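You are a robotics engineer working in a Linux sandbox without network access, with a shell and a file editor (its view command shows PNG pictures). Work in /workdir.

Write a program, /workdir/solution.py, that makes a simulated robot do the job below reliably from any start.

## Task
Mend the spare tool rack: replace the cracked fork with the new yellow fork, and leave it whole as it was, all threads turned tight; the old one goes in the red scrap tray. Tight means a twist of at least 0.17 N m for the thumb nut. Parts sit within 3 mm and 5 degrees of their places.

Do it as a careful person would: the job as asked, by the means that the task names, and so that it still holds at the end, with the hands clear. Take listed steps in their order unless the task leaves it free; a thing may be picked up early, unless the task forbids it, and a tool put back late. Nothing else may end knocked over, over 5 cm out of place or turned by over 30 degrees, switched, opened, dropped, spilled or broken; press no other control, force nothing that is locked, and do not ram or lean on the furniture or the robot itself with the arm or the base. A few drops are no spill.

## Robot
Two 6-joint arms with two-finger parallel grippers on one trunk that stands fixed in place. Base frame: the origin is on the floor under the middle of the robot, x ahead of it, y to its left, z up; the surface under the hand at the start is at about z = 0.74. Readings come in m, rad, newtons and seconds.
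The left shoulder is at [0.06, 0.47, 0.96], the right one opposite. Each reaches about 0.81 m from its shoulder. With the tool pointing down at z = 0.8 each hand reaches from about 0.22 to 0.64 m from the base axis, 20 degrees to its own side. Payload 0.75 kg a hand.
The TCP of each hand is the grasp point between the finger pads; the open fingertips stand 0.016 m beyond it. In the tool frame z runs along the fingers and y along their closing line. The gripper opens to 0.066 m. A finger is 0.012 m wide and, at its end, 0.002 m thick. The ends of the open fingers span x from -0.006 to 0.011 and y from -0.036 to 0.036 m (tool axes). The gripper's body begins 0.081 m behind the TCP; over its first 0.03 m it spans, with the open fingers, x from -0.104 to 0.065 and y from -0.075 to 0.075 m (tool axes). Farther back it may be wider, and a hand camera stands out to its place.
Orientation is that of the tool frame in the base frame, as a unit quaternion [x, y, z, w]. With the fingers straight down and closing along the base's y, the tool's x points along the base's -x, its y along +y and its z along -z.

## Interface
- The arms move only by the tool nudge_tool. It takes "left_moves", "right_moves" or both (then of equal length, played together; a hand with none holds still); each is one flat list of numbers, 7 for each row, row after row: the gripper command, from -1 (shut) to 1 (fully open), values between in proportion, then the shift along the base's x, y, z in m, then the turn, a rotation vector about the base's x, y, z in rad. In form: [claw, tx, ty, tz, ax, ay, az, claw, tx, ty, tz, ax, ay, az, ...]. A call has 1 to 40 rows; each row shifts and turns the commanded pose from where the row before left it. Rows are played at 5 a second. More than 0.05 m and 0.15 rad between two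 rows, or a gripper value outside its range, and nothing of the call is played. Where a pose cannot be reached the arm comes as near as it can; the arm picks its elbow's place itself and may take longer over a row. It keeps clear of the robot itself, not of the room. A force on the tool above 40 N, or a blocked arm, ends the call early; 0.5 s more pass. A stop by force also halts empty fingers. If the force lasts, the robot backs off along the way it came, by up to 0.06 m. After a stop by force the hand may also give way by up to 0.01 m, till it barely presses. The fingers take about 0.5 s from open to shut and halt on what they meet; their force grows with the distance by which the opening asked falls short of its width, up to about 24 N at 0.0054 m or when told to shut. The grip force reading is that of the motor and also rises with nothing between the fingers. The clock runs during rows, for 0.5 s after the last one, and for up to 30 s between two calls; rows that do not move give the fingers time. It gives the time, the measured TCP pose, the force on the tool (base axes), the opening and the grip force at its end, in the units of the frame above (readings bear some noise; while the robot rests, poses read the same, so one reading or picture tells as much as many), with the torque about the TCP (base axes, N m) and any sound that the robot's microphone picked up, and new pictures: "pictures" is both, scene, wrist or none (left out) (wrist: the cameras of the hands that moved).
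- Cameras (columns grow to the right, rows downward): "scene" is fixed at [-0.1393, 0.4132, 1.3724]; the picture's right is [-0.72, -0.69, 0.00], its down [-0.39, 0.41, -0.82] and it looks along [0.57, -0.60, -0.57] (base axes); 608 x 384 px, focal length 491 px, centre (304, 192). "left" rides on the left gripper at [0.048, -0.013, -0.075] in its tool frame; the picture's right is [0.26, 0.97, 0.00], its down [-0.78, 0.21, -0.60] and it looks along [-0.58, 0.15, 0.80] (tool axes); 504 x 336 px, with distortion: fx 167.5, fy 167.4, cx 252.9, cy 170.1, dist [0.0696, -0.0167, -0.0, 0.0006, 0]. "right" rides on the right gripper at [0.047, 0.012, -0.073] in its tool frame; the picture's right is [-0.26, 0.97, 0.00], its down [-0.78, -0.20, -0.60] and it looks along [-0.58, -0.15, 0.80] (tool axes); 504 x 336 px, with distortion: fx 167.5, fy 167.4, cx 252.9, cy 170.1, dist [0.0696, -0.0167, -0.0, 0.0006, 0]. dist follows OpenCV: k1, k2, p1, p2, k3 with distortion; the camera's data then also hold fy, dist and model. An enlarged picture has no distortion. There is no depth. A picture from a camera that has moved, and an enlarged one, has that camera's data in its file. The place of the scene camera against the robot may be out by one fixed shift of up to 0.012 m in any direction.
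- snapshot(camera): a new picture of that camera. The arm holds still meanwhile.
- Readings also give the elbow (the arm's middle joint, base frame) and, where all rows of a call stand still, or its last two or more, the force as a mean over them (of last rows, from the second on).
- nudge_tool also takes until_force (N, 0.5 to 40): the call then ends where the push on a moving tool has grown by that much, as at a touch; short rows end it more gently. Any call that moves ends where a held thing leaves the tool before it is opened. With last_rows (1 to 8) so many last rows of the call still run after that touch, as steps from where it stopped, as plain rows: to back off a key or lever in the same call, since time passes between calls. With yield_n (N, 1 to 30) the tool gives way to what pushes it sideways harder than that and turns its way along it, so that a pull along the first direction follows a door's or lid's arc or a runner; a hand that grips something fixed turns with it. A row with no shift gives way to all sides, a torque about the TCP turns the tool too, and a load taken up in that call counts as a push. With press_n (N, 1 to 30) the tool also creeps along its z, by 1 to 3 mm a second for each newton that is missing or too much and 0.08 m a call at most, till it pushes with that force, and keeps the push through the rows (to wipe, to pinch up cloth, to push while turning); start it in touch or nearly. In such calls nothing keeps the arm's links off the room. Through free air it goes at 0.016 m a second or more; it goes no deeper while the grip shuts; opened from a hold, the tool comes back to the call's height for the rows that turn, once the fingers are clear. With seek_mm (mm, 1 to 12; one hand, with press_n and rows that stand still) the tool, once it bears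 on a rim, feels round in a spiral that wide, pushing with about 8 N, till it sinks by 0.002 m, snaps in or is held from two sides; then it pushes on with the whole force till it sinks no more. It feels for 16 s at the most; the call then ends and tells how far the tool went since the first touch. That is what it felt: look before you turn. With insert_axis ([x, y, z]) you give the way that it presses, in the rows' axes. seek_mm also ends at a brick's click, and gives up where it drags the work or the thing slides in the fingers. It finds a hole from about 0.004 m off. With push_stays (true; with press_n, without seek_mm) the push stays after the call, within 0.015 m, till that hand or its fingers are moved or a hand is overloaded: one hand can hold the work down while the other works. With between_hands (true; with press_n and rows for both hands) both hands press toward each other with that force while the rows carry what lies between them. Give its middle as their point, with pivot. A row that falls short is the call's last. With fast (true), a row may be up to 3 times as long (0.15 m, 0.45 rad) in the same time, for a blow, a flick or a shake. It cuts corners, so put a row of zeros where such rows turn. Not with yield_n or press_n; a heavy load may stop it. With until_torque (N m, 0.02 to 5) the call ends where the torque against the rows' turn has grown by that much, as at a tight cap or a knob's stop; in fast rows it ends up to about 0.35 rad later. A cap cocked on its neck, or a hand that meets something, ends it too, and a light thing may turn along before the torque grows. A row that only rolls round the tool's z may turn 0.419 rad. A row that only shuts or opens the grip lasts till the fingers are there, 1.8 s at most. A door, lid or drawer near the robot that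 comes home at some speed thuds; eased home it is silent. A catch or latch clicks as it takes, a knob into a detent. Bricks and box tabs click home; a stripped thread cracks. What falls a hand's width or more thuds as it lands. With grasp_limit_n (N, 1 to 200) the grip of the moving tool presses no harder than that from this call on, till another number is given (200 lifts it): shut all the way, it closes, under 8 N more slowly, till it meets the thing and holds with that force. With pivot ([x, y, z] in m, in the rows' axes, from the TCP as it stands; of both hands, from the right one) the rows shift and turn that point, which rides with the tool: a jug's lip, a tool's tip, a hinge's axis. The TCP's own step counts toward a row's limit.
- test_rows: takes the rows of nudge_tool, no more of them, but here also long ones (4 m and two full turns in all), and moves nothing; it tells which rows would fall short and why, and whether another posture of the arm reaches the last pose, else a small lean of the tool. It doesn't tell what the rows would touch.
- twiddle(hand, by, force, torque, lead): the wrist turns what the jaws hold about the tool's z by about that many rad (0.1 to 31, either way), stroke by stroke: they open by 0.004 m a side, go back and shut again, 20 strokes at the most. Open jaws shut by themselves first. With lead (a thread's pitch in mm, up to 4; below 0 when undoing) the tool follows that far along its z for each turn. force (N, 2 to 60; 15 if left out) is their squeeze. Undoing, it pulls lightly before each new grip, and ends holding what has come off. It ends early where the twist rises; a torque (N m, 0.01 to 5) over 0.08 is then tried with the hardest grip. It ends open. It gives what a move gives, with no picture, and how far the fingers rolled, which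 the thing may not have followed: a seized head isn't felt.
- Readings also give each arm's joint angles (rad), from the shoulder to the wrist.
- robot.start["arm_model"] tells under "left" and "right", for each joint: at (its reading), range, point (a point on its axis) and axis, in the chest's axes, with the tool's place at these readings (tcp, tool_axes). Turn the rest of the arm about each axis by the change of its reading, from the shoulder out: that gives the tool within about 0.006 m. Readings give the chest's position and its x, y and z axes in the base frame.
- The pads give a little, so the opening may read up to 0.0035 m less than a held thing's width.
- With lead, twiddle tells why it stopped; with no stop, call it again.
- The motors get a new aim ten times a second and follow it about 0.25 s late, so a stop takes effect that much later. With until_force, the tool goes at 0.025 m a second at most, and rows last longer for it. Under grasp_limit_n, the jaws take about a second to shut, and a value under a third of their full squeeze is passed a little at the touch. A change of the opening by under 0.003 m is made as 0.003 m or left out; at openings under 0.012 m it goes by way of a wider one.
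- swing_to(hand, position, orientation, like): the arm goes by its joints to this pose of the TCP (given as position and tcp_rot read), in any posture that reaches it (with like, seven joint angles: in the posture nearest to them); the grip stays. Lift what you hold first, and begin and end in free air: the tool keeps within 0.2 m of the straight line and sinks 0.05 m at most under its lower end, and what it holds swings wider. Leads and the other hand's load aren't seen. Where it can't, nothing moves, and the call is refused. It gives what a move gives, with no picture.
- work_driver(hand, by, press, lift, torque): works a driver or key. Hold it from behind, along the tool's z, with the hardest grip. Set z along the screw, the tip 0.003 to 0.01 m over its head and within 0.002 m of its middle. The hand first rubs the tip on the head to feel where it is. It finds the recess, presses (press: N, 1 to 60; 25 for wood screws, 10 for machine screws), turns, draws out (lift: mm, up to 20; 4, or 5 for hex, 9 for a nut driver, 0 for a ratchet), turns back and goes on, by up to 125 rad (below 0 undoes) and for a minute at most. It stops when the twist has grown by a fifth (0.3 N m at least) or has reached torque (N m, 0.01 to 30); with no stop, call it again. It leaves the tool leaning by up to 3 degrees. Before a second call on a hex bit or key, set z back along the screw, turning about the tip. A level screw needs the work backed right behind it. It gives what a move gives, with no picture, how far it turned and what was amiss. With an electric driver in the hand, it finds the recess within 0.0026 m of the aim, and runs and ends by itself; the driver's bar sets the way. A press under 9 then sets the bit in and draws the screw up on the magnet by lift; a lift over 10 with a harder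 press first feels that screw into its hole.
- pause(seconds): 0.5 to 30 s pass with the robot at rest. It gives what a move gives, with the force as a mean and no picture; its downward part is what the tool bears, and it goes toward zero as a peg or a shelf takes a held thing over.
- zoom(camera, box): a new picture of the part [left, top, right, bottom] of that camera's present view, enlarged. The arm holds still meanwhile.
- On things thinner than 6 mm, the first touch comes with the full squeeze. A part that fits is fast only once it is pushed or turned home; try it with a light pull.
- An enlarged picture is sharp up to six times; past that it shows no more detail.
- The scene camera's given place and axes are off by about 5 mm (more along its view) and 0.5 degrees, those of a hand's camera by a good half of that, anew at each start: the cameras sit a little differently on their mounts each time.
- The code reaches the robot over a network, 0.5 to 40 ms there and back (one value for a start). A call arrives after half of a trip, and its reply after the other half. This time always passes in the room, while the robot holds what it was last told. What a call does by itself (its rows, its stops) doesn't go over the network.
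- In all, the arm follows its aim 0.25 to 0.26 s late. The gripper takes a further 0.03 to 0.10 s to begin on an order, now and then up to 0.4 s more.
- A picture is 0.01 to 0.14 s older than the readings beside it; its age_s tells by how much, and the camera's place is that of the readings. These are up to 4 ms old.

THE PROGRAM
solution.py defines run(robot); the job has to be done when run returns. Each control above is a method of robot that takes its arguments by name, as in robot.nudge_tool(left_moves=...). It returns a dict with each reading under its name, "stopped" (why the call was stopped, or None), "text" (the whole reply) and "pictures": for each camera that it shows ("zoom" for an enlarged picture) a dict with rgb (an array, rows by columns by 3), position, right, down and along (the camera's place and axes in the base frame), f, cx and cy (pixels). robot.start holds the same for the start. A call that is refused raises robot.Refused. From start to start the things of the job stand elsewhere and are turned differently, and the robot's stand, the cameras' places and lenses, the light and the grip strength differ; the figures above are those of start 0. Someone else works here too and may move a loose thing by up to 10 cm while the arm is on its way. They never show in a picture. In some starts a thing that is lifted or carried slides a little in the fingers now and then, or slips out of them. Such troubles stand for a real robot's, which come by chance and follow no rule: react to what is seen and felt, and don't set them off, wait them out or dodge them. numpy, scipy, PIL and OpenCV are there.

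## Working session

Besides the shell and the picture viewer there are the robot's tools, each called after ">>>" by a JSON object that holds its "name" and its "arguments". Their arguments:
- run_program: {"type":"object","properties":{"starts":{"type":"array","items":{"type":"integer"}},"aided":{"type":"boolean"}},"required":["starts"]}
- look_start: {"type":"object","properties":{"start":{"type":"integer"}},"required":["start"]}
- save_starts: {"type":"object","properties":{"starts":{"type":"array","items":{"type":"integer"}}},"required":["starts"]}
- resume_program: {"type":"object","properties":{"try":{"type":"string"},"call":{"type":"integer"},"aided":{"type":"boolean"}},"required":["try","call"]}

Start 0 reads:
time_s: 0.0
left_position: [0.3135, 0.1646, 1.0771]
left_tcp_rot: [0.001, 1.0, 0.004, -0.004]
left_ft_force: [-0.1, 0.3, -0.3]
left_torque: [-0.02, -0.03, -0.01]
left_width: 0.0659
left_grasp_force: 0.1
left_joint angles: [0.876, 0.138, 0.0, 1.339, 0.003, 1.676, 0.874]
left_elbow: [0.1239, 0.3929, 1.2489]
right_position: [0.3222, -0.1463, 1.0322]
right_tcp_rot: [-0.001, 1.0, -0.004, -0.004]
right_ft_force: [1.2, 0.2, 0.3]
right_torque: [-0.01, 0.04, 0.01]
right_width: 0.0659
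right_grasp_force: 0.0
right_joint angles: [0.89, 0.204, 0.0, 1.398, 0.0, 1.552, 0.887]
right_elbow: [0.135, -0.377, 1.2421]
chest position: [-0.0001, -0.0001, 0.9598]
chest axes: [[1.0, 0.0, 0.0], [0.0, 1.0, 0.0], [0.0, 0.0, 1.0]]
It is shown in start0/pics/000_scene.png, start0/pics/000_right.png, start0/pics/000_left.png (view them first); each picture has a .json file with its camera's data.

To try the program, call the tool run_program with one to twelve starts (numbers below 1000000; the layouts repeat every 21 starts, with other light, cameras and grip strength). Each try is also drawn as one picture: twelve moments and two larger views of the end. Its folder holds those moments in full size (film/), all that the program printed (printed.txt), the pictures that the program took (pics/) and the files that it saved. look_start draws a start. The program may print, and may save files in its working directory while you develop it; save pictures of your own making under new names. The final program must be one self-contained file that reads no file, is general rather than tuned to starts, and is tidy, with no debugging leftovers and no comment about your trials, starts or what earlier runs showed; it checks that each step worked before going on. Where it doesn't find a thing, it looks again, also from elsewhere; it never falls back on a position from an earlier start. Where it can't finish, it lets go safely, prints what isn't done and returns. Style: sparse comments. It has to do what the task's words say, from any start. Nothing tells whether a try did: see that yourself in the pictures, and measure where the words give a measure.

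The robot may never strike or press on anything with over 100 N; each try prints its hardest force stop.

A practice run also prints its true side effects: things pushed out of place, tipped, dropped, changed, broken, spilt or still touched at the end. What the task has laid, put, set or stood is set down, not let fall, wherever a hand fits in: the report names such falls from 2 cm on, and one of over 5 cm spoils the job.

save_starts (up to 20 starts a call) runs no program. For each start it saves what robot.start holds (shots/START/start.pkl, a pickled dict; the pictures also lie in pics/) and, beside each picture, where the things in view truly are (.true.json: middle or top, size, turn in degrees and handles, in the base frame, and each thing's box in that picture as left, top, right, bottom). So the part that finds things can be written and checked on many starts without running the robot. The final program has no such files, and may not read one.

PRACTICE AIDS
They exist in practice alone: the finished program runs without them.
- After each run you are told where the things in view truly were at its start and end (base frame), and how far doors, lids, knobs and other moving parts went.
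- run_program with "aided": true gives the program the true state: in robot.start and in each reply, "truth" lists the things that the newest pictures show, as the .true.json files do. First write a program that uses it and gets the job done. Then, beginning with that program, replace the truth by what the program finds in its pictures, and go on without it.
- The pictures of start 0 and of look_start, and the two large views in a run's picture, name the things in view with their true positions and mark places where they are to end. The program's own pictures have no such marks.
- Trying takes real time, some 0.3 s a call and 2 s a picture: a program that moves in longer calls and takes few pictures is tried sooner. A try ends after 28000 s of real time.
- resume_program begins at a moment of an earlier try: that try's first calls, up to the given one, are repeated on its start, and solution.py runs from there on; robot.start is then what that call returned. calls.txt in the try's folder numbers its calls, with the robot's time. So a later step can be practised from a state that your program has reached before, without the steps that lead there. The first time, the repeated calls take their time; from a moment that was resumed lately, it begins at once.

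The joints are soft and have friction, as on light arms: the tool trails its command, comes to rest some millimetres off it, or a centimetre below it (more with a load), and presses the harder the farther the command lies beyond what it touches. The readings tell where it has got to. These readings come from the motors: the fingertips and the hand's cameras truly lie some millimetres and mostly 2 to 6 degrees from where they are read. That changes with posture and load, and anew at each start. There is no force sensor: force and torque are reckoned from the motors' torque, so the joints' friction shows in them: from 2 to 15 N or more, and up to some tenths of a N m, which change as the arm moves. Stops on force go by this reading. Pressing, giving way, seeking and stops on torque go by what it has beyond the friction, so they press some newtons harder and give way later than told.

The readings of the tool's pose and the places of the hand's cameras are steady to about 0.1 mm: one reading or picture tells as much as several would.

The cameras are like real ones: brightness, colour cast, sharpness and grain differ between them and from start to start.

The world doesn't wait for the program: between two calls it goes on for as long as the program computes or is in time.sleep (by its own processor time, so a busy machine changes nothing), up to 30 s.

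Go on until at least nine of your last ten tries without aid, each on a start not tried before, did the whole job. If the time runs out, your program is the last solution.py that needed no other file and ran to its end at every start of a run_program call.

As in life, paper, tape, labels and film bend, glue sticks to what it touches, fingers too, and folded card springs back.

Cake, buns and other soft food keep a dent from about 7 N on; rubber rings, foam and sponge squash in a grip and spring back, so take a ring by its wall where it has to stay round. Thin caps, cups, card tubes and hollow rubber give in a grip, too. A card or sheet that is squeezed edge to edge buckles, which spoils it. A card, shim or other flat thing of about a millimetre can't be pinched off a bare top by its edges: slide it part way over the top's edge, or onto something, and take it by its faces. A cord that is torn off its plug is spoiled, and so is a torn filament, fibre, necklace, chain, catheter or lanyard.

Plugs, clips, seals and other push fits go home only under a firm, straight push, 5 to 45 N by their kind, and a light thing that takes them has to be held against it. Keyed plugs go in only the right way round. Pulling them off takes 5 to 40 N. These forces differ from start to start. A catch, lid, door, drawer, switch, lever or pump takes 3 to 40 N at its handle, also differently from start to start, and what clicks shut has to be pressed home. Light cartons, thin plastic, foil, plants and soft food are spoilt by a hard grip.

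```bash
cd /workdir; ls -laR . | head -50; cat start0/pics/*.json; nproc; free -g; python3 -V
```

```text
.:
total 16
drwxr-xr-x  4 agent agent 4096 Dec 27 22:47 .
drwxr-xr-x 22 root  root  4096 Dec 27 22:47 ..
drwxr-xr-x  2 agent agent 4096 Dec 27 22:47 pics
drwxr-xr-x  3 agent agent 4096 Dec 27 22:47 start0

./pics:
total 8
drwxr-xr-x 2 agent agent 4096 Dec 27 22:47 .
drwxr-xr-x 4 agent agent 4096 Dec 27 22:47 ..

./start0:
total 12
drwxr-xr-x 3 agent agent 4096 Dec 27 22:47 .
drwxr-xr-x 4 agent agent 4096 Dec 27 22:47 ..
drwxr-xr-x 2 agent agent 4096 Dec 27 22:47 pics

./start0/pics:
total 904
drwxr-xr-x 2 agent agent   4096 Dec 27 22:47 .
drwxr-xr-x 3 agent agent   4096 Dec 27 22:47 ..
-rw-r--r-- 1 agent agent    273 Jan  1  1970 000_left.json
-rw-r--r-- 1 agent agent 280319 Jan  1  1970 000_left.png
-rw-r--r-- 1 agent agent    275 Jan  1  1970 000_right.json
-rw-r--r-- 1 agent agent 231672 Jan  1  1970 000_right.png
-rw-r--r-- 1 agent agent    200 Jan  1  1970 000_scene.json
-rw-r--r-- 1 agent agent 388221 Jan  1  1970 000_scene.png
{"position": [0.2671, 0.1517, 1.1526], "right": [-0.2543, 0.9671, 0.0083], "down": [0.782, 0.2006, 0.5902], "along": [0.5691, 0.1565, -0.8073], "f": 167.5, "cx": 252.9, "cy": 170.1, "fy": 167.4, "dist": [0.0696, -0.0167, -0.0, 0.0006, 0], "model": "radial", "age_s": 0.119}{"position": [0.2756, -0.1339, 1.106], "right": [0.2547, 0.967, -0.0114], "down": [0.7808, -0.1987, 0.5923], "along": [0.5705, -0.1597, -0.8057], "f": 167.5, "cx": 252.9, "cy": 170.1, "fy": 167.4, "dist": [0.0696, -0.0167, -0.0, 0.0006, 0], "model": "radial", "age_s": 0.116}{"position": [-0.1393, 0.4132, 1.3724], "right": [-0.7234, -0.6905, 0.0], "down": [-0.3919, 0.4105, -0.8234], "along": [0.5685, -0.5956, -0.5675], "f": 491.3, "cx": 304.0, "cy": 192.0, "age_s": 0.126}2
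               total        used        free      shared  buff/cache   available
Mem:               3           0           3           0           0           3
Swap:              0           0           0
Python 3.13.15
```

View /workdir/start0/pics/000_scene.png

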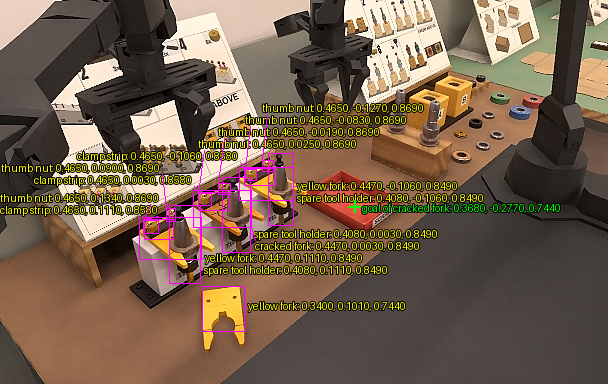

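View /workdir/start0/pics/000_right.png

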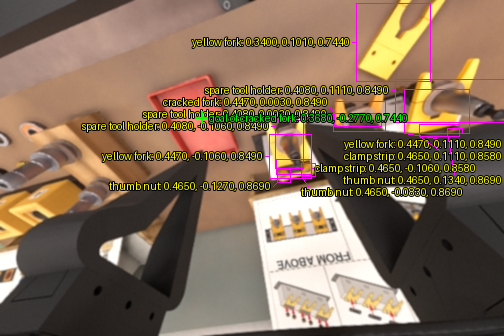

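View /workdir/start0/pics/000_left.png

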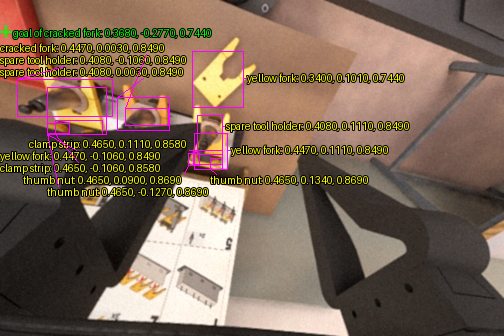

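>>> {"name": "save_starts", "arguments": {"starts": [0,1,2,3,4,5,6,7,8,9,10,11,12,13,14,15,16,17,18,19]}}

```text
shots/0: start.pkl, pics/000_scene.true.json, pics/000_right.true.json, pics/000_left.true.json
shots/1: start.pkl, pics/000_scene.true.json, pics/000_right.true.json, pics/000_left.true.json
shots/2: start.pkl, pics/000_scene.true.json, pics/000_right.true.json, pics/000_left.true.json
shots/3: start.pkl, pics/000_scene.true.json, pics/000_right.true.json, pics/000_left.true.json
shots/4: start.pkl, pics/000_scene.true.json, pics/000_right.true.json, pics/000_left.true.json
shots/5: start.pkl, pics/000_scene.true.json, pics/000_right.true.json, pics/000_left.true.json
shots/6: start.pkl, pics/000_scene.true.json, pics/000_right.true.json, pics/000_left.true.json
shots/7: start.pkl, pics/000_scene.true.json, pics/000_right.true.json, pics/000_left.true.json
shots/8: start.pkl, pics/000_scene.true.json, pics/000_right.true.json, pics/000_left.true.json
shots/9: start.pkl, pics/000_scene.true.json, pics/000_right.true.json, pics/000_left.true.json
shots/10: start.pkl, pics/000_scene.true.json, pics/000_right.true.json, pics/000_left.true.json
shots/11: start.pkl, pics/000_scene.true.json, pics/000_right.true.json, pics/000_left.true.json
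shots/12: start.pkl, pics/000_scene.true.json, pics/000_right.true.json, pics/000_left.true.json
shots/13: start.pkl, pics/000_scene.true.json, pics/000_right.true.json, pics/000_left.true.json
shots/14: start.pkl, pics/000_scene.true.json, pics/000_right.true.json, pics/000_left.true.json
shots/15: start.pkl, pics/000_scene.true.json, pics/000_right.true.json, pics/000_left.true.json
shots/16: start.pkl, pics/000_scene.true.json, pics/000_right.true.json, pics/000_left.true.json
shots/17: start.pkl, pics/000_scene.true.json, pics/000_right.true.json, pics/000_left.true.json
shots/18: start.pkl, pics/000_scene.true.json, pics/000_right.true.json, pics/000_left.true.json
shots/19: start.pkl, pics/000_scene.true.json, pics/000_right.true.json, pics/000_left.true.json
```

```bash
cd /workdir; ls -R shots/0; cat shots/0/pics/000_scene.true.json; echo; python3 -c "
import pickle,pprint
d=pickle.load(open('shots/0/start.pkl','rb'))
for k,v in d.items():
    if k=='pictures':
        for c,p in v.items(): print(c,{a:(b.shape if a=='rgb' else b) for a,b in p.items()})
    else: print(k); pprint.pprint(v,width=200)
"; pip list 2>/dev/null
```

```text
shots/0:
pics
start.pkl

shots/0/pics:
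000_left.json
000_left.png
000_left.true.json
000_right.json
000_right.png
000_right.true.json
000_scene.json
000_scene.png
000_scene.true.json
{"time_s": 0.0, "things": [{"name": "yellow fork", "centre": [0.447, 0.111, 0.849], "size": [0.064, 0.086, 0.009], "yaw": 90.0, "tilt": 0, "foot_top_z": [0.845, 0.854], "box": [139, 217, 201, 259]}, {"name": "clamp strip", "centre": [0.465, 0.111, 0.858], "size": [0.062, 0.018, 0.008], "yaw": -90.0, "tilt": 0, "foot_top_z": [0.854, 0.862], "box": [144, 219, 173, 239]}, {"name": "spare tool holder", "centre": [0.408, 0.111, 0.849], "size": [0.047, 0.042, 0.158], "yaw": -90.0, "tilt": 180, "foot_top_z": [0.77, 0.928], "box": [169, 205, 200, 283]}, {"name": "yellow fork", "centre": [0.34, 0.101, 0.744], "size": [0.064, 0.086, 0.009], "yaw": 54.0, "tilt": 0, "foot_top_z": [0.74, 0.749], "box": [202, 286, 244, 331]}, {"name": "clamp strip", "centre": [0.465, 0.003, 0.858], "size": [0.062, 0.018, 0.008], "yaw": -90.0, "tilt": 0, "foot_top_z": [0.854, 0.862], "box": [198, 192, 228, 210]}, {"name": "spare tool holder", "centre": [0.408, 0.003, 0.849], "size": [0.047, 0.042, 0.158], "yaw": -90.0, "tilt": 180, "foot_top_z": [0.77, 0.928], "box": [222, 177, 250, 252]}, {"name": "yellow fork", "centre": [0.447, -0.106, 0.849], "size": [0.064, 0.086, 0.009], "yaw": 90.0, "tilt": 0, "foot_top_z": [0.845, 0.854], "box": [239, 167, 293, 200]}, {"name": "clamp strip", "centre": [0.465, -0.106, 0.858], "size": [0.062, 0.018, 0.008], "yaw": -90.0, "tilt": 0, "foot_top_z": [0.854, 0.862], "box": [244, 168, 274, 185]}, {"name": "spare tool holder", "centre": [0.408, -0.106, 0.849], "size": [0.047, 0.042, 0.158], "yaw": -90.0, "tilt": 180, "foot_top_z": [0.77, 0.928], "box": [268, 153, 293, 225]}, {"name": "thumb nut", "centre": [0.465, 0.134, 0.869],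 "size": [0.022, 0.022, 0.014], "yaw": -90.0, "tilt": 0, "foot_top_z": [0.862, 0.876], "box": [143, 220, 158, 233]}, {"name": "thumb nut", "centre": [0.465, 0.09, 0.869], "size": [0.022, 0.022, 0.014], "yaw": -90.0, "tilt": 0, "foot_top_z": [0.862, 0.876], "box": [166, 208, 175, 221]}, {"name": "thumb nut", "centre": [0.465, 0.025, 0.869], "size": [0.022, 0.022, 0.014], "yaw": -90.0, "tilt": 0, "foot_top_z": [0.862, 0.876], "box": [198, 193, 211, 205]}, {"name": "thumb nut", "centre": [0.465, -0.019, 0.869], "size": [0.022, 0.022, 0.014], "yaw": -90.0, "tilt": 0, "foot_top_z": [0.862, 0.876], "box": [218, 183, 230, 194]}, {"name": "thumb nut", "centre": [0.465, -0.083, 0.869], "size": [0.022, 0.022, 0.014], "yaw": -90.0, "tilt": 0, "foot_top_z": [0.862, 0.876], "box": [245, 169, 256, 180]}, {"name": "thumb nut", "centre": [0.465, -0.127, 0.869], "size": [0.022, 0.022, 0.014], "yaw": -90.0, "tilt": 0, "foot_top_z": [0.862, 0.876], "box": [262, 160, 273, 171]}, {"name": "cracked fork", "centre": [0.447, 0.003, 0.849], "size": [0.064, 0.086, 0.009], "yaw": 90.0, "tilt": 0, "foot_top_z": [0.845, 0.854], "box": [193, 190, 251, 227]}]}
stopped
None
text
('time_s: 0.0\n'
 'left_position: [0.3135, 0.1646, 1.0771]\n'
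 'left_tcp_rot: [0.001, 1.0, 0.004, -0.004]\n'
 'left_ft_force: [-0.1, 0.3, -0.3]\n'
 'left_torque: [-0.02, -0.03, -0.01]\n'
 'left_width: 0.0659\n'
 'left_grasp_force: 0.1\n'
 'left_joint angles: [0.876, 0.138, 0.0, 1.339, 0.003, 1.676, 0.874]\n'
 'left_elbow: [0.1239, 0.3929, 1.2489]\n'
 'right_position: [0.3222, -0.1463, 1.0322]\n'
 'right_tcp_rot: [-0.001, 1.0, -0.004, -0.004]\n'
 'right_ft_force: [1.2, 0.2, 0.3]\n'
 'right_torque: [-0.01, 0.04, 0.01]\n'
 'right_width: 0.0659\n'
 'right_grasp_force: 0.0\n'
 'right_joint angles: [0.89, 0.204, 0.0, 1.398, 0.0, 1.552, 0.887]\n'
 'right_elbow: [0.135, -0.377, 1.2421]\n'
 'chest position: [-0.0001, -0.0001, 0.9598]\n'
 'chest axes: [[1.0, 0.0, 0.0], [0.0, 1.0, 0.0], [0.0, 0.0, 1.0]]')
time_s
0.0
left_position
[0.3135, 0.1646, 1.0771]
left_tcp_rot
[0.001, 1.0, 0.004, -0.004]
left_ft_force
[-0.1, 0.3, -0.3]
left_torque
[-0.02, -0.03, -0.01]
left_width
0.0659
left_grasp_force
0.1
left_joint angles
[0.876, 0.138, 0.0, 1.339, 0.003, 1.676, 0.874]
left_elbow
[0.1239, 0.3929, 1.2489]
right_position
[0.3222, -0.1463, 1.0322]
right_tcp_rot
[-0.001, 1.0, -0.004, -0.004]
right_ft_force
[1.2, 0.2, 0.3]
right_torque
[-0.01, 0.04, 0.01]
right_width
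0.0659
right_grasp_force
0.0
right_joint angles
[0.89, 0.204, 0.0, 1.398, 0.0, 1.552, 0.887]
right_elbow
[0.135, -0.377, 1.2421]
chest position
[-0.0001, -0.0001, 0.9598]
chest axes
[[1.0, 0.0, 0.0], [0.0, 1.0, 0.0], [0.0, 0.0, 1.0]]
scene {'position': array([-0.1393,  0.4132,  1.3724]), 'right': array([-0.7234, -0.6905,  0.    ]), 'down': array([-0.3919,  0.4105, -0.8234]), 'along': array([ 0.5685, -0.5956, -0.5675]), 'f': 491.3, 'cx': 304.0, 'cy': 192.0, 'age_s': 0.126, 'rgb': (384, 608, 3)}
right {'position': array([ 0.2756, -0.1339,  1.106 ]), 'right': array([ 0.2547,  0.967 , -0.0114]), 'down': array([ 0.7808, -0.1987,  0.5923]), 'along': array([ 0.5705, -0.1597, -0.8057]), 'f': 167.5, 'cx': 252.9, 'cy': 170.1, 'fy': 167.4, 'dist': array([ 0.0696, -0.0167, -0.    ,  0.0006,  0.    ]), 'model': 'radial', 'age_s': 0.116, 'rgb': (336, 504, 3)}
left {'position': array([0.2671, 0.1517, 1.1526]), 'right': array([-0.2543,  0.9671,  0.0083]), 'down': array([0.782 , 0.2006, 0.5902]), 'along': array([ 0.5691,  0.1565, -0.8073]), 'f': 167.5, 'cx': 252.9, 'cy': 170.1, 'fy': 167.4, 'dist': array([ 0.0696, -0.0167, -0.    ,  0.0006,  0.    ]), 'model': 'radial', 'age_s': 0.119, 'rgb': (336, 504, 3)}
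arm_model
{'left': {'at': [0.87633, 0.13823, 0.00017, 1.33919, 0.00349, 1.67517, 0.87493],
          'axis': [[0.0, 0.0, -1.0], [0.7684, 0.6399, 0.0], [0.0, 0.0, 0.0], [0.7684, 0.6399, 0.0], [-0.6371, 0.7651, -0.0932], [0.7686, 0.6397, -0.0034], [0.0097, -0.0063, 0.9999]],
          'point': [[0.06, 0.47, -0.048], [0.06, 0.47, 0.0], [0.06, 0.47, 0.0], [0.1242, 0.3929, 0.2889], [0.2516, 0.2399, 0.3076], [0.3153, 0.1634, 0.3169], [0.3143, 0.164, 0.2122]],
          'range': [[-3.05433, 3.05433], [-1.81514, 1.22173], [0.0, 0.0], [0.03491, 3.10669], [-3.05433, 3.05433], [-1.8326, 2.19911], [-3.05433, 3.05433]],
          'slides': [False, False, False, False, False, False, False],
          'tcp': [0.3135, 0.1646, 0.1172],
          'tool_axes': [[-1.0, 0.001, 0.0089], [0.001, 1.0, 0.0063], [-0.0089, 0.0063, -0.9999]]},
 'right': {'at': [0.88994, 0.2042, 0.00017, 1.39871, 0.00017, 1.55107, 0.88698],
           'axis': [[0.0, 0.0, 1.0], [-0.7771, 0.6294, 0.0], [0.0, 0.0, 0.0], [-0.7771, 0.6294, 0.0], [0.6291, 0.7767, -0.0321], [-0.7771, 0.6294, 0.0002], [-0.008, -0.0096, -0.9999]],
           'point': [[0.06, -0.47, -0.0481], [0.06, -0.47, 0.0], [0.06, -0.47, 0.0], [0.135, -0.3774, 0.2817], [0.2608, -0.2221, 0.2753], [0.3237, -0.1444, 0.2721], [0.3229, -0.1454, 0.1673]],
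           'range': [[-3.05433, 3.05433], [-1.81514, 1.22173], [0.0, 0.0], [0.03491, 3.10669], [-3.05433, 3.05433], [-1.8326, 2.19911], [-3.05433, 3.05433]],
           'slides': [False, False, False, False, False, False, False],
           'tcp': [0.3222, -0.1463, 0.0723],
           'tool_axes': [[-1.0, -0.0021, 0.0072], [-0.0022, 1.0, -0.0095], [-0.0072, -0.0096, -0.9999]]}}
```

```bash
cd /workdir; python3 -c "
import json
for s in range(20):
    d=json.load(open(f'shots/{s}/pics/000_scene.true.json'))
    seen={}
    for c in ['scene','left','right']:
        for t in json.load(open(f'shots/{s}/pics/000_{c}.true.json'))['things']:
            seen[(t['name'],tuple(t['centre']))]=t
    print('START',s)
    for k in sorted(seen):
        t=seen[k]
        print('   ',t['name'],t['centre'],t['size'],t['yaw'],t['tilt'],t['foot_top_z'], {a:b for a,b in t.items() if a not in ('name','centre','size','yaw','tilt','foot_top_z','box')})
" > truths.txt; head -70 truths.txt
python3 -c "
from PIL import Image
for k in range(2):
    W=Image.new('RGB',(608*3,384*4))
    for i in range(10):
        W.paste(Image.open(f'shots/{k*10+i}/pics/000_scene.png'),((i%3)*608,(i//3)*384))
    W.save(f'pics/m{k}.png')
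Image.open('shots/0/pics/000_scene.png').resize((608*3,384*3),Image.LANCZOS).save('pics/s0.png')
"
```

```text
START 0
    clamp strip [0.465, -0.106, 0.858] [0.062, 0.018, 0.008] -90.0 0 [0.854, 0.862] {}
    clamp strip [0.465, 0.003, 0.858] [0.062, 0.018, 0.008] -90.0 0 [0.854, 0.862] {}
    clamp strip [0.465, 0.111, 0.858] [0.062, 0.018, 0.008] -90.0 0 [0.854, 0.862] {}
    cracked fork [0.447, 0.003, 0.849] [0.064, 0.086, 0.009] 90.0 0 [0.845, 0.854] {}
    spare tool holder [0.408, -0.106, 0.849] [0.047, 0.042, 0.158] -90.0 180 [0.77, 0.928] {}
    spare tool holder [0.408, 0.003, 0.849] [0.047, 0.042, 0.158] -90.0 180 [0.77, 0.928] {}
    spare tool holder [0.408, 0.111, 0.849] [0.047, 0.042, 0.158] -90.0 180 [0.77, 0.928] {}
    thumb nut [0.465, -0.127, 0.869] [0.022, 0.022, 0.014] -90.0 0 [0.862, 0.876] {}
    thumb nut [0.465, -0.083, 0.869] [0.022, 0.022, 0.014] -90.0 0 [0.862, 0.876] {}
    thumb nut [0.465, -0.019, 0.869] [0.022, 0.022, 0.014] -90.0 0 [0.862, 0.876] {}
    thumb nut [0.465, 0.025, 0.869] [0.022, 0.022, 0.014] -90.0 0 [0.862, 0.876] {}
    thumb nut [0.465, 0.09, 0.869] [0.022, 0.022, 0.014] -90.0 0 [0.862, 0.876] {}
    thumb nut [0.465, 0.134, 0.869] [0.022, 0.022, 0.014] -90.0 0 [0.862, 0.876] {}
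    yellow fork [0.34, 0.101, 0.744] [0.064, 0.086, 0.009] 54.0 0 [0.74, 0.749] {}
    yellow fork [0.447, -0.106, 0.849] [0.064, 0.086, 0.009] 90.0 0 [0.845, 0.854] {}
    yellow fork [0.447, 0.111, 0.849] [0.064, 0.086, 0.009] 90.0 0 [0.845, 0.854] {}
START 1
    clamp strip [0.465, -0.006, 0.858] [0.062, 0.018, 0.008] -90.0 0 [0.854, 0.862] {}
    clamp strip [0.465, 0.103, 0.858] [0.062, 0.018, 0.008] -90.0 0 [0.854, 0.862] {}
    clamp strip [0.465, 0.211, 0.858] [0.062, 0.018, 0.008] -90.0 0 [0.854, 0.862] {}
    cracked fork [0.447, 0.103, 0.849] [0.064, 0.086, 0.009] 90.0 0 [0.845, 0.854] {}
    spare tool holder [0.408, -0.006, 0.849] [0.047, 0.042, 0.158] -90.0 180 [0.77, 0.928] {}
    spare tool holder [0.408, 0.103, 0.849] [0.047, 0.042, 0.158] -90.0 180 [0.77, 0.928] {}
    spare tool holder [0.408, 0.211, 0.849] [0.047, 0.042, 0.158] -90.0 180 [0.77, 0.928] {}
    thumb nut [0.465, -0.027, 0.869] [0.022, 0.022, 0.014] -90.0 0 [0.862, 0.876] {}
    thumb nut [0.465, 0.017, 0.869] [0.022, 0.022, 0.014] -90.0 0 [0.862, 0.876] {}
    thumb nut [0.465, 0.081, 0.869] [0.022, 0.022, 0.014] -90.0 0 [0.862, 0.876] {}
    thumb nut [0.465, 0.125, 0.869] [0.022, 0.022, 0.014] -90.0 0 [0.862, 0.876] {}
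    thumb nut [0.465, 0.19, 0.869] [0.022, 0.022, 0.014] -90.0 0 [0.862, 0.876] {}
    thumb nut [0.465, 0.234, 0.869] [0.022, 0.022, 0.014] -90.0 0 [0.862, 0.876] {}
    yellow fork [0.368, 0.323, 0.744] [0.064, 0.086, 0.009] -36.0 0 [0.74, 0.749] {}
    yellow fork [0.447, -0.006, 0.849] [0.064, 0.086, 0.009] 90.0 0 [0.845, 0.854] {}
    yellow fork [0.447, 0.211, 0.849] [0.064, 0.086, 0.009] 90.0 0 [0.845, 0.854] {}
START 2
    clamp strip [0.465, -0.006, 0.858] [0.062, 0.018, 0.008] -90.0 0 [0.854, 0.862] {}
    clamp strip [0.465, 0.103, 0.858] [0.062, 0.018, 0.008] -90.0 0 [0.854, 0.862] {}
    clamp strip [0.465, 0.211, 0.858] [0.062, 0.018, 0.008] -90.0 0 [0.854, 0.862] {}
    cracked fork [0.447, 0.103, 0.849] [0.064, 0.086, 0.009] 90.0 0 [0.845, 0.854] {}
    spare tool holder [0.408, -0.006, 0.849] [0.047, 0.042, 0.158] -90.0 180 [0.77, 0.928] {}
    spare tool holder [0.408, 0.103, 0.849] [0.047, 0.042, 0.158] -90.0 180 [0.77, 0.928] {}
    spare tool holder [0.408, 0.211, 0.849] [0.047, 0.042, 0.158] -90.0 180 [0.77, 0.928] {}
    thumb nut [0.465, -0.027, 0.869] [0.022, 0.022, 0.014] -90.0 0 [0.862, 0.876] {}
    thumb nut [0.465, 0.017, 0.869] [0.022, 0.022, 0.014] -90.0 0 [0.862, 0.876] {}
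    thumb nut [0.465, 0.081, 0.869] [0.022, 0.022, 0.014] -90.0 0 [0.862, 0.876] {}
    thumb nut [0.465, 0.125, 0.869] [0.022, 0.022, 0.014] -90.0 0 [0.862, 0.876] {}
    thumb nut [0.465, 0.19, 0.869] [0.022, 0.022, 0.014] -90.0 0 [0.862, 0.876] {}
    thumb nut [0.465, 0.234, 0.869] [0.022, 0.022, 0.014] -90.0 0 [0.862, 0.876] {}
    yellow fork [0.447, -0.006, 0.849] [0.064, 0.086, 0.009] 90.0 0 [0.845, 0.854] {}
    yellow fork [0.447, 0.211, 0.849] [0.064, 0.086, 0.009] 90.0 0 [0.845, 0.854] {}
    yellow fork [0.519, 0.387, 0.744] [0.064, 0.086, 0.009] 90.0 0 [0.74, 0.749] {}
START 3
    clamp strip [0.465, -0.106, 0.858] [0.062, 0.018, 0.008] -90.0 0 [0.854, 0.862] {}
    clamp strip [0.465, 0.003, 0.858] [0.062, 0.018, 0.008] -90.0 0 [0.854, 0.862] {}
    clamp strip [0.465, 0.111, 0.858] [0.062, 0.018, 0.008] -90.0 0 [0.854, 0.862] {}
    cracked fork [0.447, 0.003, 0.849] [0.064, 0.086, 0.009] 90.0 0 [0.845, 0.854] {}
    spare tool holder [0.408, -0.106, 0.849] [0.047, 0.042, 0.158] -90.0 180 [0.77, 0.928] {}
    spare tool holder [0.408, 0.003, 0.849] [0.047, 0.042, 0.158] -90.0 180 [0.77, 0.928] {}
    spare tool holder [0.408, 0.111, 0.849] [0.047, 0.042, 0.158] -90.0 180 [0.77, 0.928] {}
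    thumb nut [0.465, -0.127, 0.869] [0.022, 0.022, 0.014] -90.0 0 [0.862, 0.876] {}
    thumb nut [0.465, -0.083, 0.869] [0.022, 0.022, 0.014] -90.0 0 [0.862, 0.876] {}
    thumb nut [0.465, -0.019, 0.869] [0.022, 0.022, 0.014] -90.0 0 [0.862, 0.876] {}
    thumb nut [0.465, 0.025, 0.869] [0.022, 0.022, 0.014] -90.0 0 [0.862, 0.876] {}
    thumb nut [0.465, 0.09, 0.869] [0.022, 0.022, 0.014] -90.0 0 [0.862, 0.876] {}
    thumb nut [0.465, 0.134, 0.869] [0.022, 0.022, 0.014] -90.0 0 [0.862, 0.876] {}
    yellow fork [0.297, 0.082, 0.744] [0.064, 0.086, 0.009] 93.0 0 [0.74, 0.749] {}
    yellow fork [0.447, -0.106, 0.849] [0.064, 0.086, 0.009] 90.0 0 [0.845, 0.854] {}
    yellow fork [0.447, 0.111, 0.849] [0.064, 0.086, 0.009] 90.0 0 [0.845, 0.854] {}
START 4
    clamp strip [0.465, -0.106, 0.858] [0.062, 0.018, 0.008] -90.0 0 [0.854, 0.862] {}Traceback (most recent call last):
  File "<string>", line 8, in <module>
    seen[(t['name'],tuple(t['centre']))]=t
                          ~^^^^^^^^^^
KeyError: 'centre'
```

View /workdir/pics/s0.png

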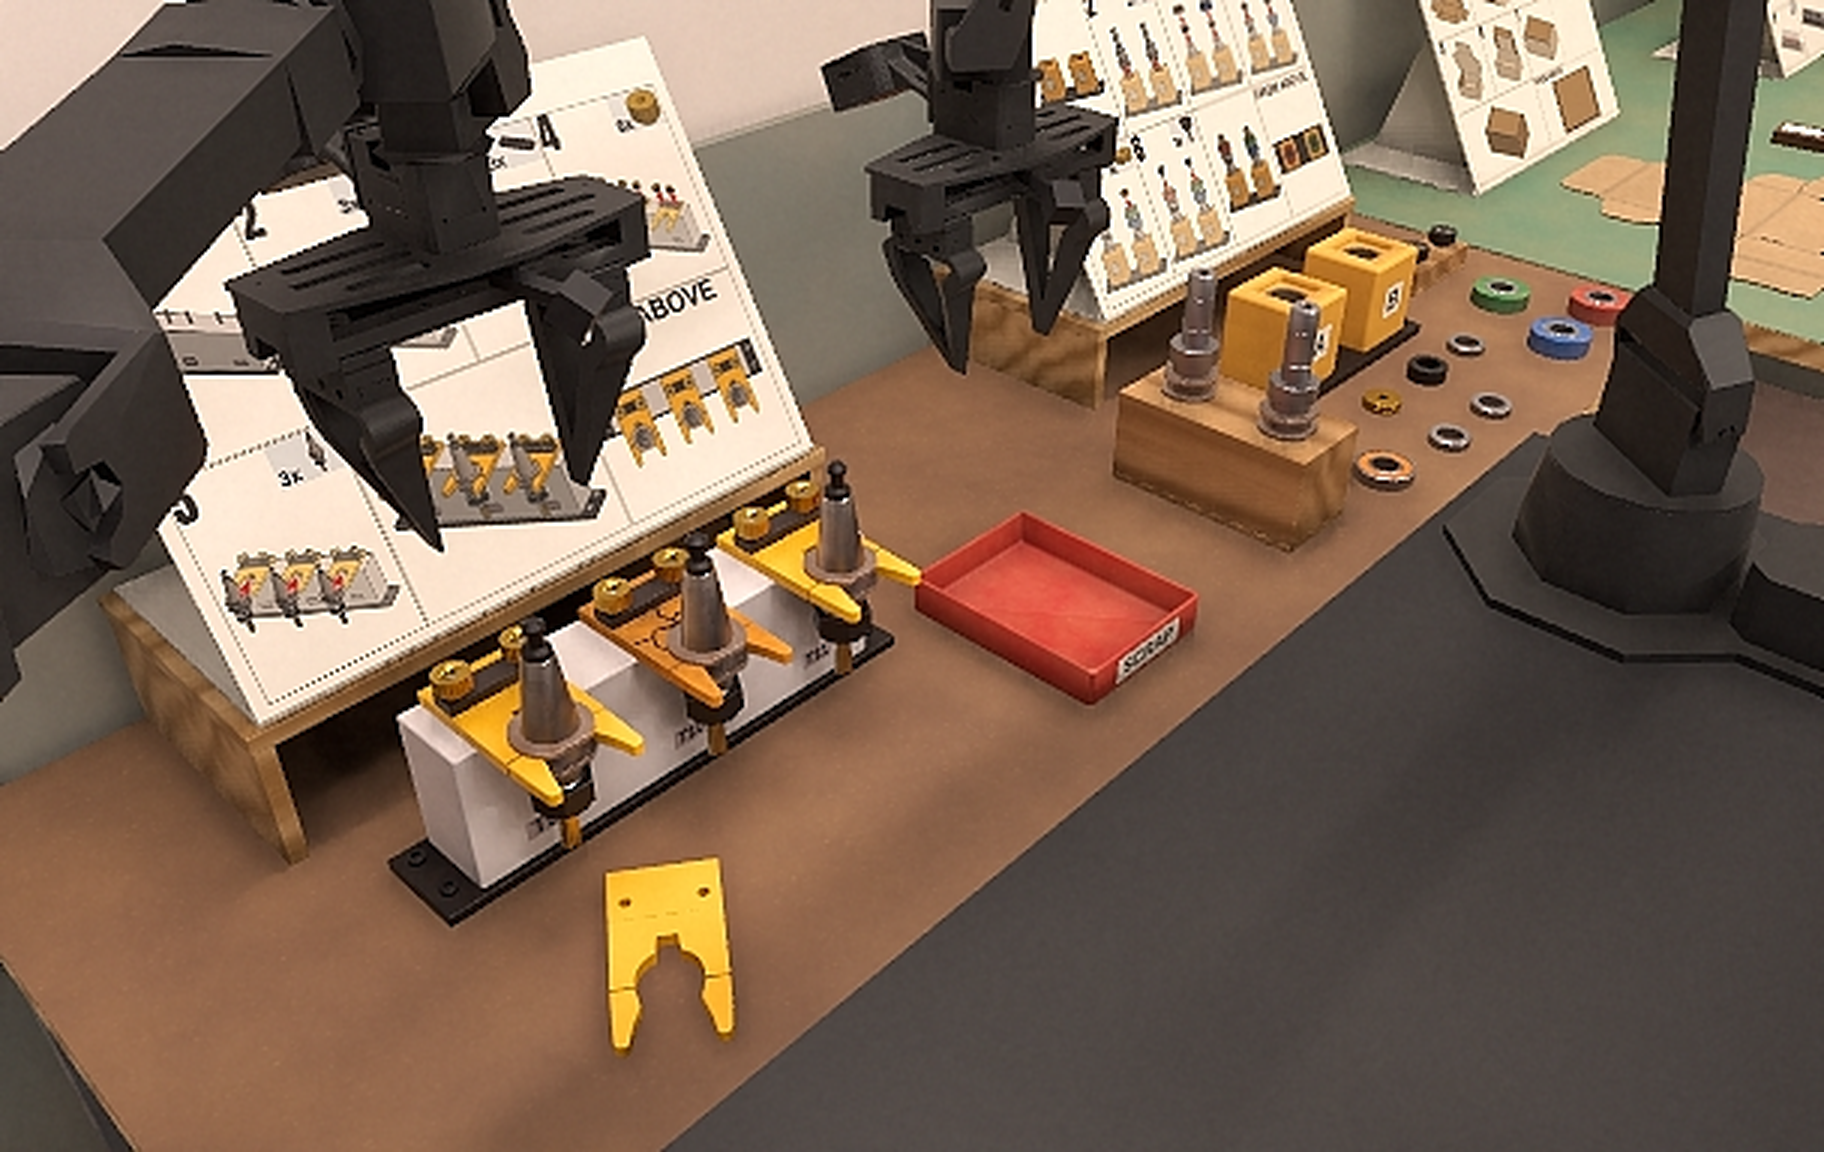

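View /workdir/pics/m0.png

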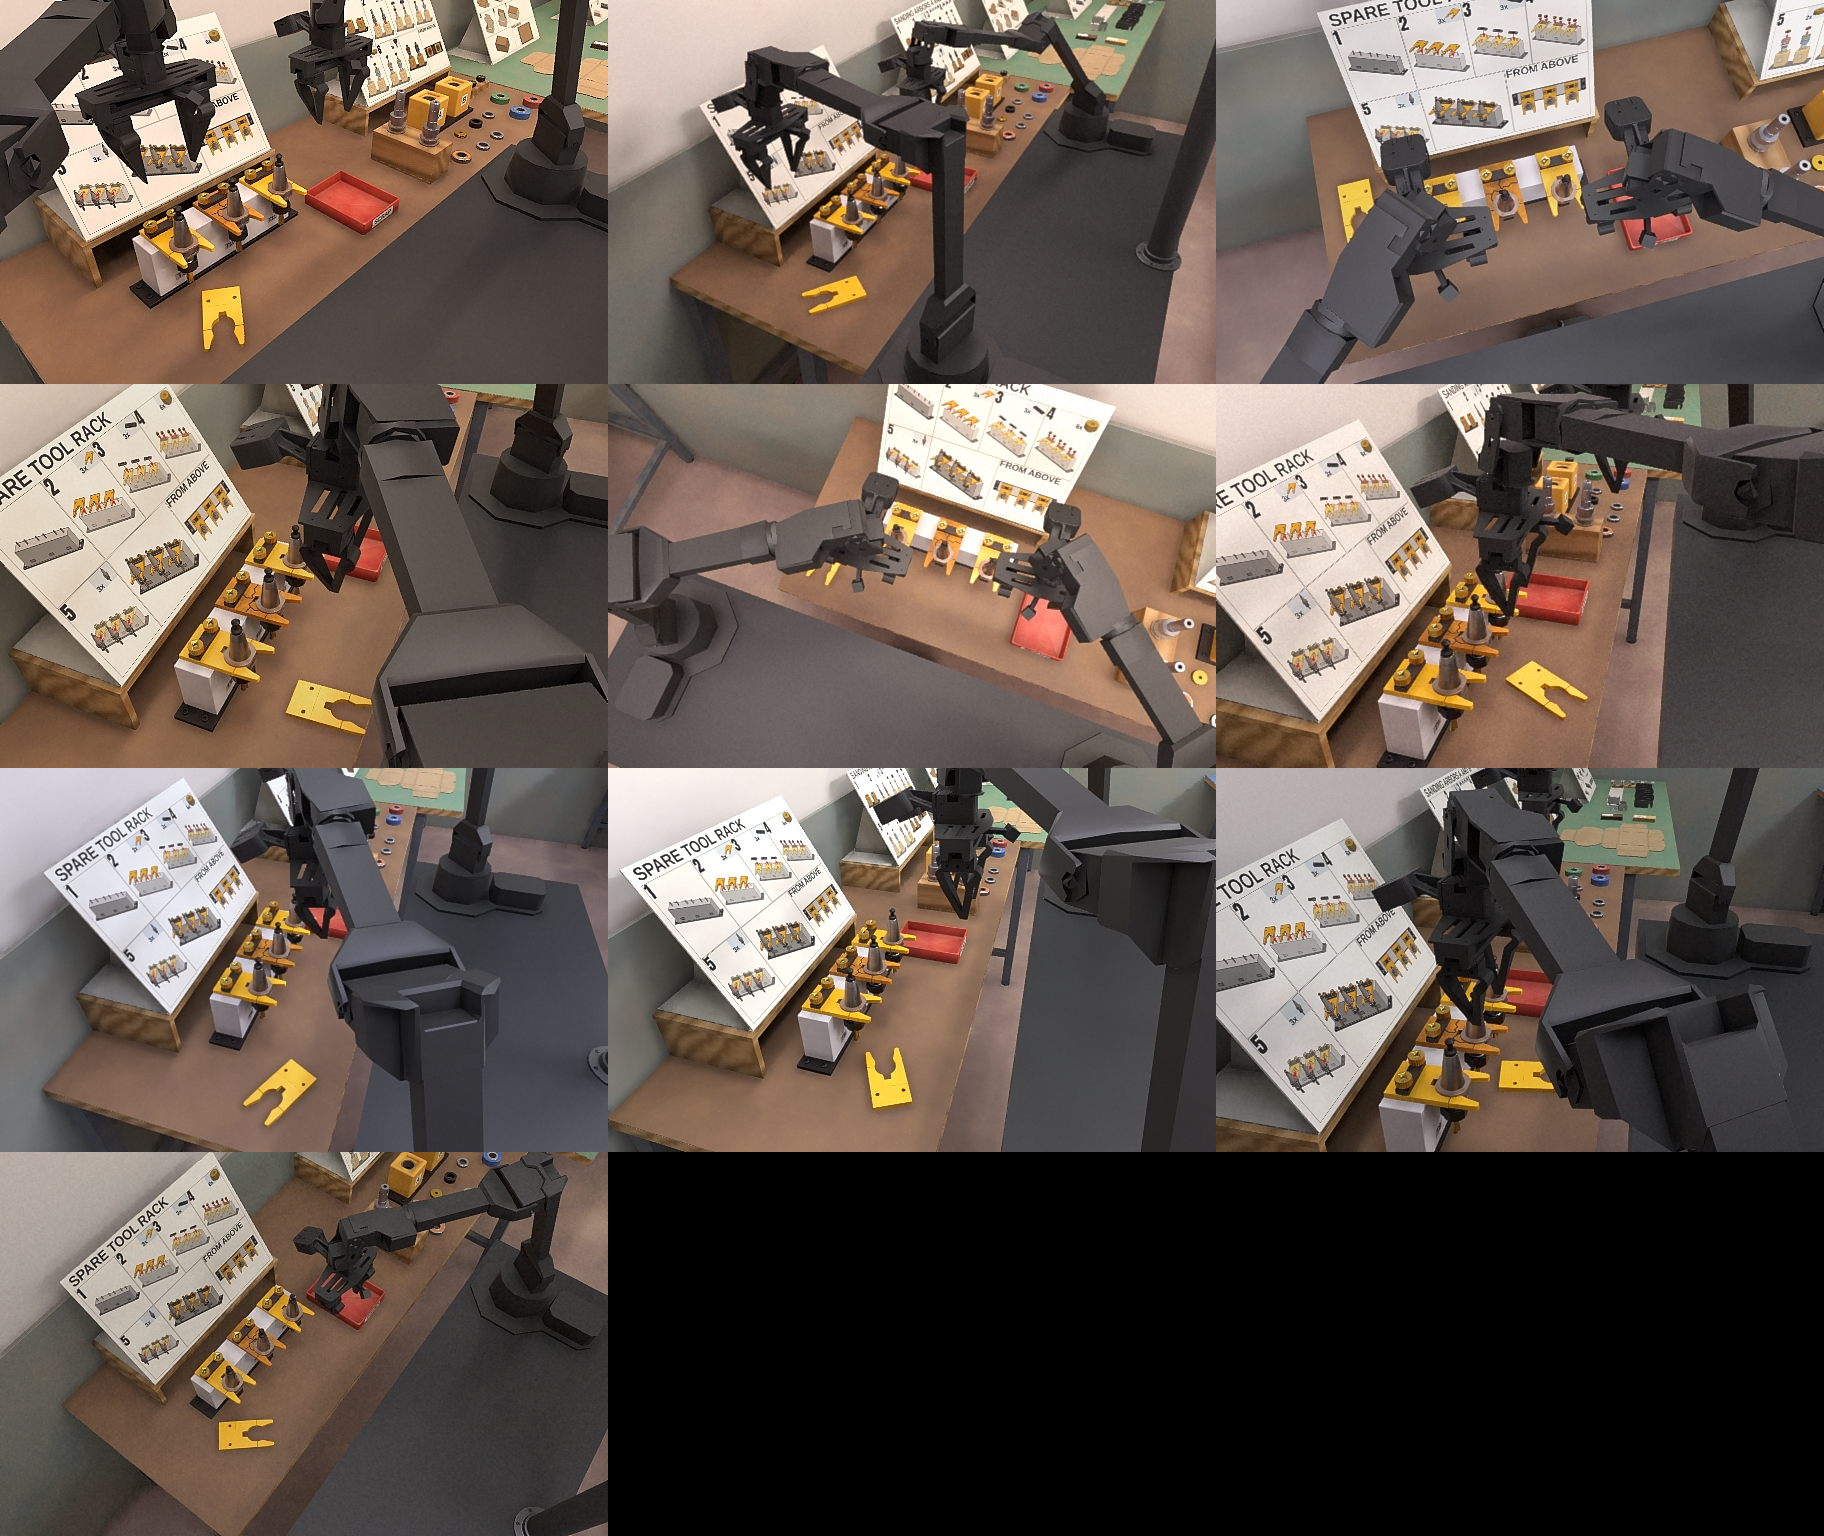

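```bash
cd /workdir; python3 -c "
import json,pickle
for s in range(20):
    seen={}
    for c in ['scene','left','right']:
        for t in json.load(open(f'shots/{s}/pics/000_{c}.true.json'))['things']:
            if 'centre' not in t: 
                seen[(t['name'],(0,))]=t; continue
            seen[(t['name'],tuple(t['centre']))]=t
    d=pickle.load(open(f'shots/{s}/start.pkl','rb'))
    print('START',s, 'L',d['left_position'],'R',d['right_position'],'cam',d['pictures']['scene']['position'],d['pictures']['scene']['f'], d['chest position'])
    for k in sorted(seen):
        t=seen[k]
        if 'centre' not in t: print('    ',t); continue
        if t['name'] in('clamp strip','spare tool holder','thumb nut') or (t['name']=='yellow fork' and t['centre'][2]>0.8): continue
        print('   ',t['name'],t['centre'],t['size'],t['yaw'],t['tilt'],t['foot_top_z'], {a:b for a,b in t.items() if a not in ('name','centre','size','yaw','tilt','foot_top_z','box')})
"; python3 -c "import numpy,scipy,cv2,PIL;print(numpy.__version__,scipy.__version__,cv2.__version__,PIL.__version__)"; python3 -c "import matplotlib; print(matplotlib.__version__)"; python3 -c "import mujoco"
```

```text
START 0 L [0.3135, 0.1646, 1.0771] R [0.3222, -0.1463, 1.0322] cam [-0.1393  0.4132  1.3724] 491.3 [-0.0001, -0.0001, 0.9598]
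    cracked fork [0.447, 0.003, 0.849] [0.064, 0.086, 0.009] 90.0 0 [0.845, 0.854] {}
    yellow fork [0.34, 0.101, 0.744] [0.064, 0.086, 0.009] 54.0 0 [0.74, 0.749] {}
START 1 L [0.4285, 0.3899, 1.067] R [0.3535, -0.0231, 1.0091] cam [-0.139   0.9734  1.5566] 527.5 [0.0001, -0.0001, 0.96]
    cracked fork [0.447, 0.103, 0.849] [0.064, 0.086, 0.009] 90.0 0 [0.845, 0.854] {}
    yellow fork [0.368, 0.323, 0.744] [0.064, 0.086, 0.009] -36.0 0 [0.74, 0.749] {}
START 2 L [0.2819, 0.2151, 1.1302] R [0.2863, -0.045, 1.0836] cam [0.1484 0.1416 1.7682] 527.5 [-0.0002, 0.0001, 0.9599]
    cracked fork [0.447, 0.103, 0.849] [0.064, 0.086, 0.009] 90.0 0 [0.845, 0.854] {}
    yellow fork [0.519, 0.387, 0.744] [0.064, 0.086, 0.009] 90.0 0 [0.74, 0.749] {}
START 3 L [0.2652, 0.1189, 1.0864] R [0.2746, -0.0936, 1.0795] cam [0.1445 0.5204 1.4593] 527.5 [-0.0001, -0.0001, 0.9599]
    cracked fork [0.447, 0.003, 0.849] [0.064, 0.086, 0.009] 90.0 0 [0.845, 0.854] {}
    yellow fork [0.297, 0.082, 0.744] [0.064, 0.086, 0.009] 93.0 0 [0.74, 0.749] {}
START 4 L [0.2705, 0.1047, 1.0692] R [0.3163, -0.1594, 1.0698] cam [ 0.1107 -0.0293  1.7576] 422.6 [-0.0, 0.0001, 0.96]
    cracked fork [0.447, 0.003, 0.849] [0.064, 0.086, 0.009] 90.0 0 [0.845, 0.854] {}
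    yellow fork [0.35, 0.268, 0.744] [0.064, 0.086, 0.009] 84.0 0 [0.74, 0.749] {}
START 5 L [0.3686, 0.197, 1.0117] R [0.2853, -0.051, 1.0725] cam [0.2218 0.6998 1.3419] 527.5 [-0.0, -0.0001, 0.96]
    cracked fork [0.497, 0.103, 0.849] [0.064, 0.086, 0.009] 90.0 0 [0.845, 0.854] {}
    yellow fork [0.372, 0.064, 0.744] [0.064, 0.086, 0.009] 61.0 0 [0.74, 0.749] {}
START 6 L [0.2885, 0.0303, 1.059] R [0.3605, -0.2119, 1.0592] cam [0.1581 0.54   1.428 ] 432.6 [0.0001, -0.0, 0.9601]
    cracked fork [0.447, -0.097, 0.849] [0.064, 0.086, 0.009] 90.0 0 [0.845, 0.854] {}
    yellow fork [0.317, 0.129, 0.744] [0.064, 0.086, 0.009] -26.0 0 [0.74, 0.749] {}
START 7 L [0.2709, 0.1043, 1.0827] R [0.3343, -0.1165, 1.0113] cam [0.2007 0.6407 1.341 ] 440.8 [-0.0, 0.0, 0.9599]
    cracked fork [0.497, 0.003, 0.849] [0.064, 0.086, 0.009] 90.0 0 [0.845, 0.854] {}
    yellow fork [0.374, 0.176, 0.744] [0.064, 0.086, 0.009] -152.0 0 [0.74, 0.749] {}
START 8 L [0.3532, 0.0254, 1.0101] R [0.3554, -0.33, 1.0608] cam [0.2182 0.5097 1.3297] 527.5 [0.0, 0.0, 0.9602]
    cracked fork [0.447, -0.097, 0.849] [0.064, 0.086, 0.009] 90.0 0 [0.845, 0.854] {}
     {'name': 'red scrap tray', 'top': [0.368, -0.377, 0.744], 'size': [0.114, 0.154], 'yaw': -90.0}
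    yellow fork [0.341, -0.145, 0.744] [0.064, 0.086, 0.009] 99.0 0 [0.74, 0.749] {}
START 9 L [0.3255, 0.7194, 1.0614] R [0.3342, -0.1169, 1.0116] cam [0.062  0.3921 1.8934] 527.5 [0.0, -0.0001, 0.9599]
    cracked fork [0.497, 0.003, 0.849] [0.064, 0.086, 0.009] 90.0 0 [0.845, 0.854] {}
    yellow fork [0.405, 0.175, 0.744] [0.064, 0.086, 0.009] 131.0 0 [0.74, 0.749] {}
START 10 L [0.2898, 0.2041, 1.1197] R [0.348, -0.0641, 1.01] cam [0.1841 0.702  1.3433] 527.5 [0.0001, -0.0002, 0.9599]
    cracked fork [0.447, 0.103, 0.849] [0.064, 0.086, 0.009] 90.0 0 [0.845, 0.854] {}
    yellow fork [0.324, 0.063, 0.744] [0.064, 0.086, 0.009] 64.0 0 [0.74, 0.749] {}
START 11 L [0.329, 0.1323, 1.0121] R [0.2592, -0.1303, 1.1035] cam [ 0.1575 -0.6984  1.4006] 419.7 [-0.0001, -0.0001, 0.96]
    cracked fork [0.447, 0.003, 0.849] [0.064, 0.086, 0.009] 90.0 0 [0.845, 0.854] {}
    yellow fork [0.351, 0.247, 0.744] [0.064, 0.086, 0.009] 155.0 0 [0.74, 0.749] {}
START 12 L [0.3611, 0.211, 1.0548] R [0.2762, -0.0873, 1.0699] cam [ 0.0918 -0.4834  1.599 ] 441.6 [-0.0001, -0.0001, 0.96]
    cracked fork [0.447, 0.003, 0.849] [0.064, 0.086, 0.009] 90.0 0 [0.845, 0.854] {}
    yellow fork [0.398, 0.273, 0.744] [0.064, 0.086, 0.009] 126.0 0 [0.74, 0.749] {}
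START 13 L [0.2735, 0.0969, 1.0753] R [0.3766, -0.1821, 1.0117] cam [0.0119 0.5457 1.4794] 481.6 [-0.0001, -0.0001, 0.9601]
    cracked fork [0.497, 0.003, 0.849] [0.064, 0.086, 0.009] 90.0 0 [0.845, 0.854] {}
    yellow fork [0.504, 0.28, 0.744] [0.064, 0.086, 0.009] 132.0 0 [0.74, 0.749] {}
START 14 L [0.3253, 0.2639, 1.0716] R [0.3529, -0.0293, 1.0099] cam [-0.2476 -0.5009  1.1442] 527.5 [-0.0, -0.0002, 0.9601]
    cracked fork [0.447, 0.103, 0.849] [0.064, 0.086, 0.009] 90.0 0 [0.845, 0.854] {}
    yellow fork [0.341, 0.275, 0.744] [0.064, 0.086, 0.009] -116.0 0 [0.74, 0.749] {}
START 15 L [0.3513, 0.2277, 1.0649] R [0.3283, -0.1316, 1.0117] cam [-0.2042 -0.531   1.2703] 478.3 [-0.0001, 0.0001, 0.9599]
    cracked fork [0.447, 0.053, 0.849] [0.064, 0.086, 0.009] 90.0 0 [0.845, 0.854] {}
    yellow fork [0.344, 0.079, 0.744] [0.064, 0.086, 0.009] -76.0 0 [0.74, 0.749] {}
START 16 L [0.2996, 0.3543, 1.0436] R [0.3958, -0.4707, 1.0368] cam [-0.2549  0.1977  1.6202] 527.5 [0.0002, 0.0002, 0.9601]
    cracked fork [0.349, 0.283, 0.849] [0.064, 0.086, 0.009] 135.0 0 [0.845, 0.854] {}
    yellow fork [0.288, 0.145, 0.744] [0.064, 0.086, 0.009] 35.0 0 [0.74, 0.749] {}
START 17 L [0.276, 0.0895, 1.0818] R [0.292, -0.2008, 1.1273] cam [ 0.0901 -0.0123  1.7332] 406.2 [0.0, -0.0001, 0.96]
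    cracked fork [0.447, -0.047, 0.849] [0.064, 0.086, 0.009] 90.0 0 [0.845, 0.854] {}
    yellow fork [0.31, 0.134, 0.744] [0.064, 0.086, 0.009] 48.0 0 [0.74, 0.749] {}
START 18 L [0.3326, 0.711, 1.0505] R [0.3667, -0.201, 1.0116] cam [0.1522 0.1553 1.9392] 527.5 [-0.0001, -0.0, 0.96]
    cracked fork [0.497, 0.003, 0.849] [0.064, 0.086, 0.009] 90.0 0 [0.845, 0.854] {}
    yellow fork [0.393, 0.063, 0.744] [0.064, 0.086, 0.009] -41.0 0 [0.74, 0.749] {}
START 19 L [0.3764, 0.1828, 1.0115] R [0.332, -0.1231, 1.0117] cam [-0.104   0.1401  2.043 ] 527.5 [0.0001, 0.0002, 0.9601]
    cracked fork [0.447, 0.053, 0.849] [0.064, 0.086, 0.009] 90.0 0 [0.845, 0.854] {}
    yellow fork [0.473, 0.316, 0.744] [0.064, 0.086, 0.009] -90.0 0 [0.74, 0.749] {}
2.3.5 1.16.1 4.12.0 12.3.0Traceback (most recent call last):
  File "<string>", line 1, in <module>
    import matplotlib; print(matplotlib.__version__)
    ^^^^^^^^^^^^^^^^^
ModuleNotFoundError: No module named 'matplotlib'
```

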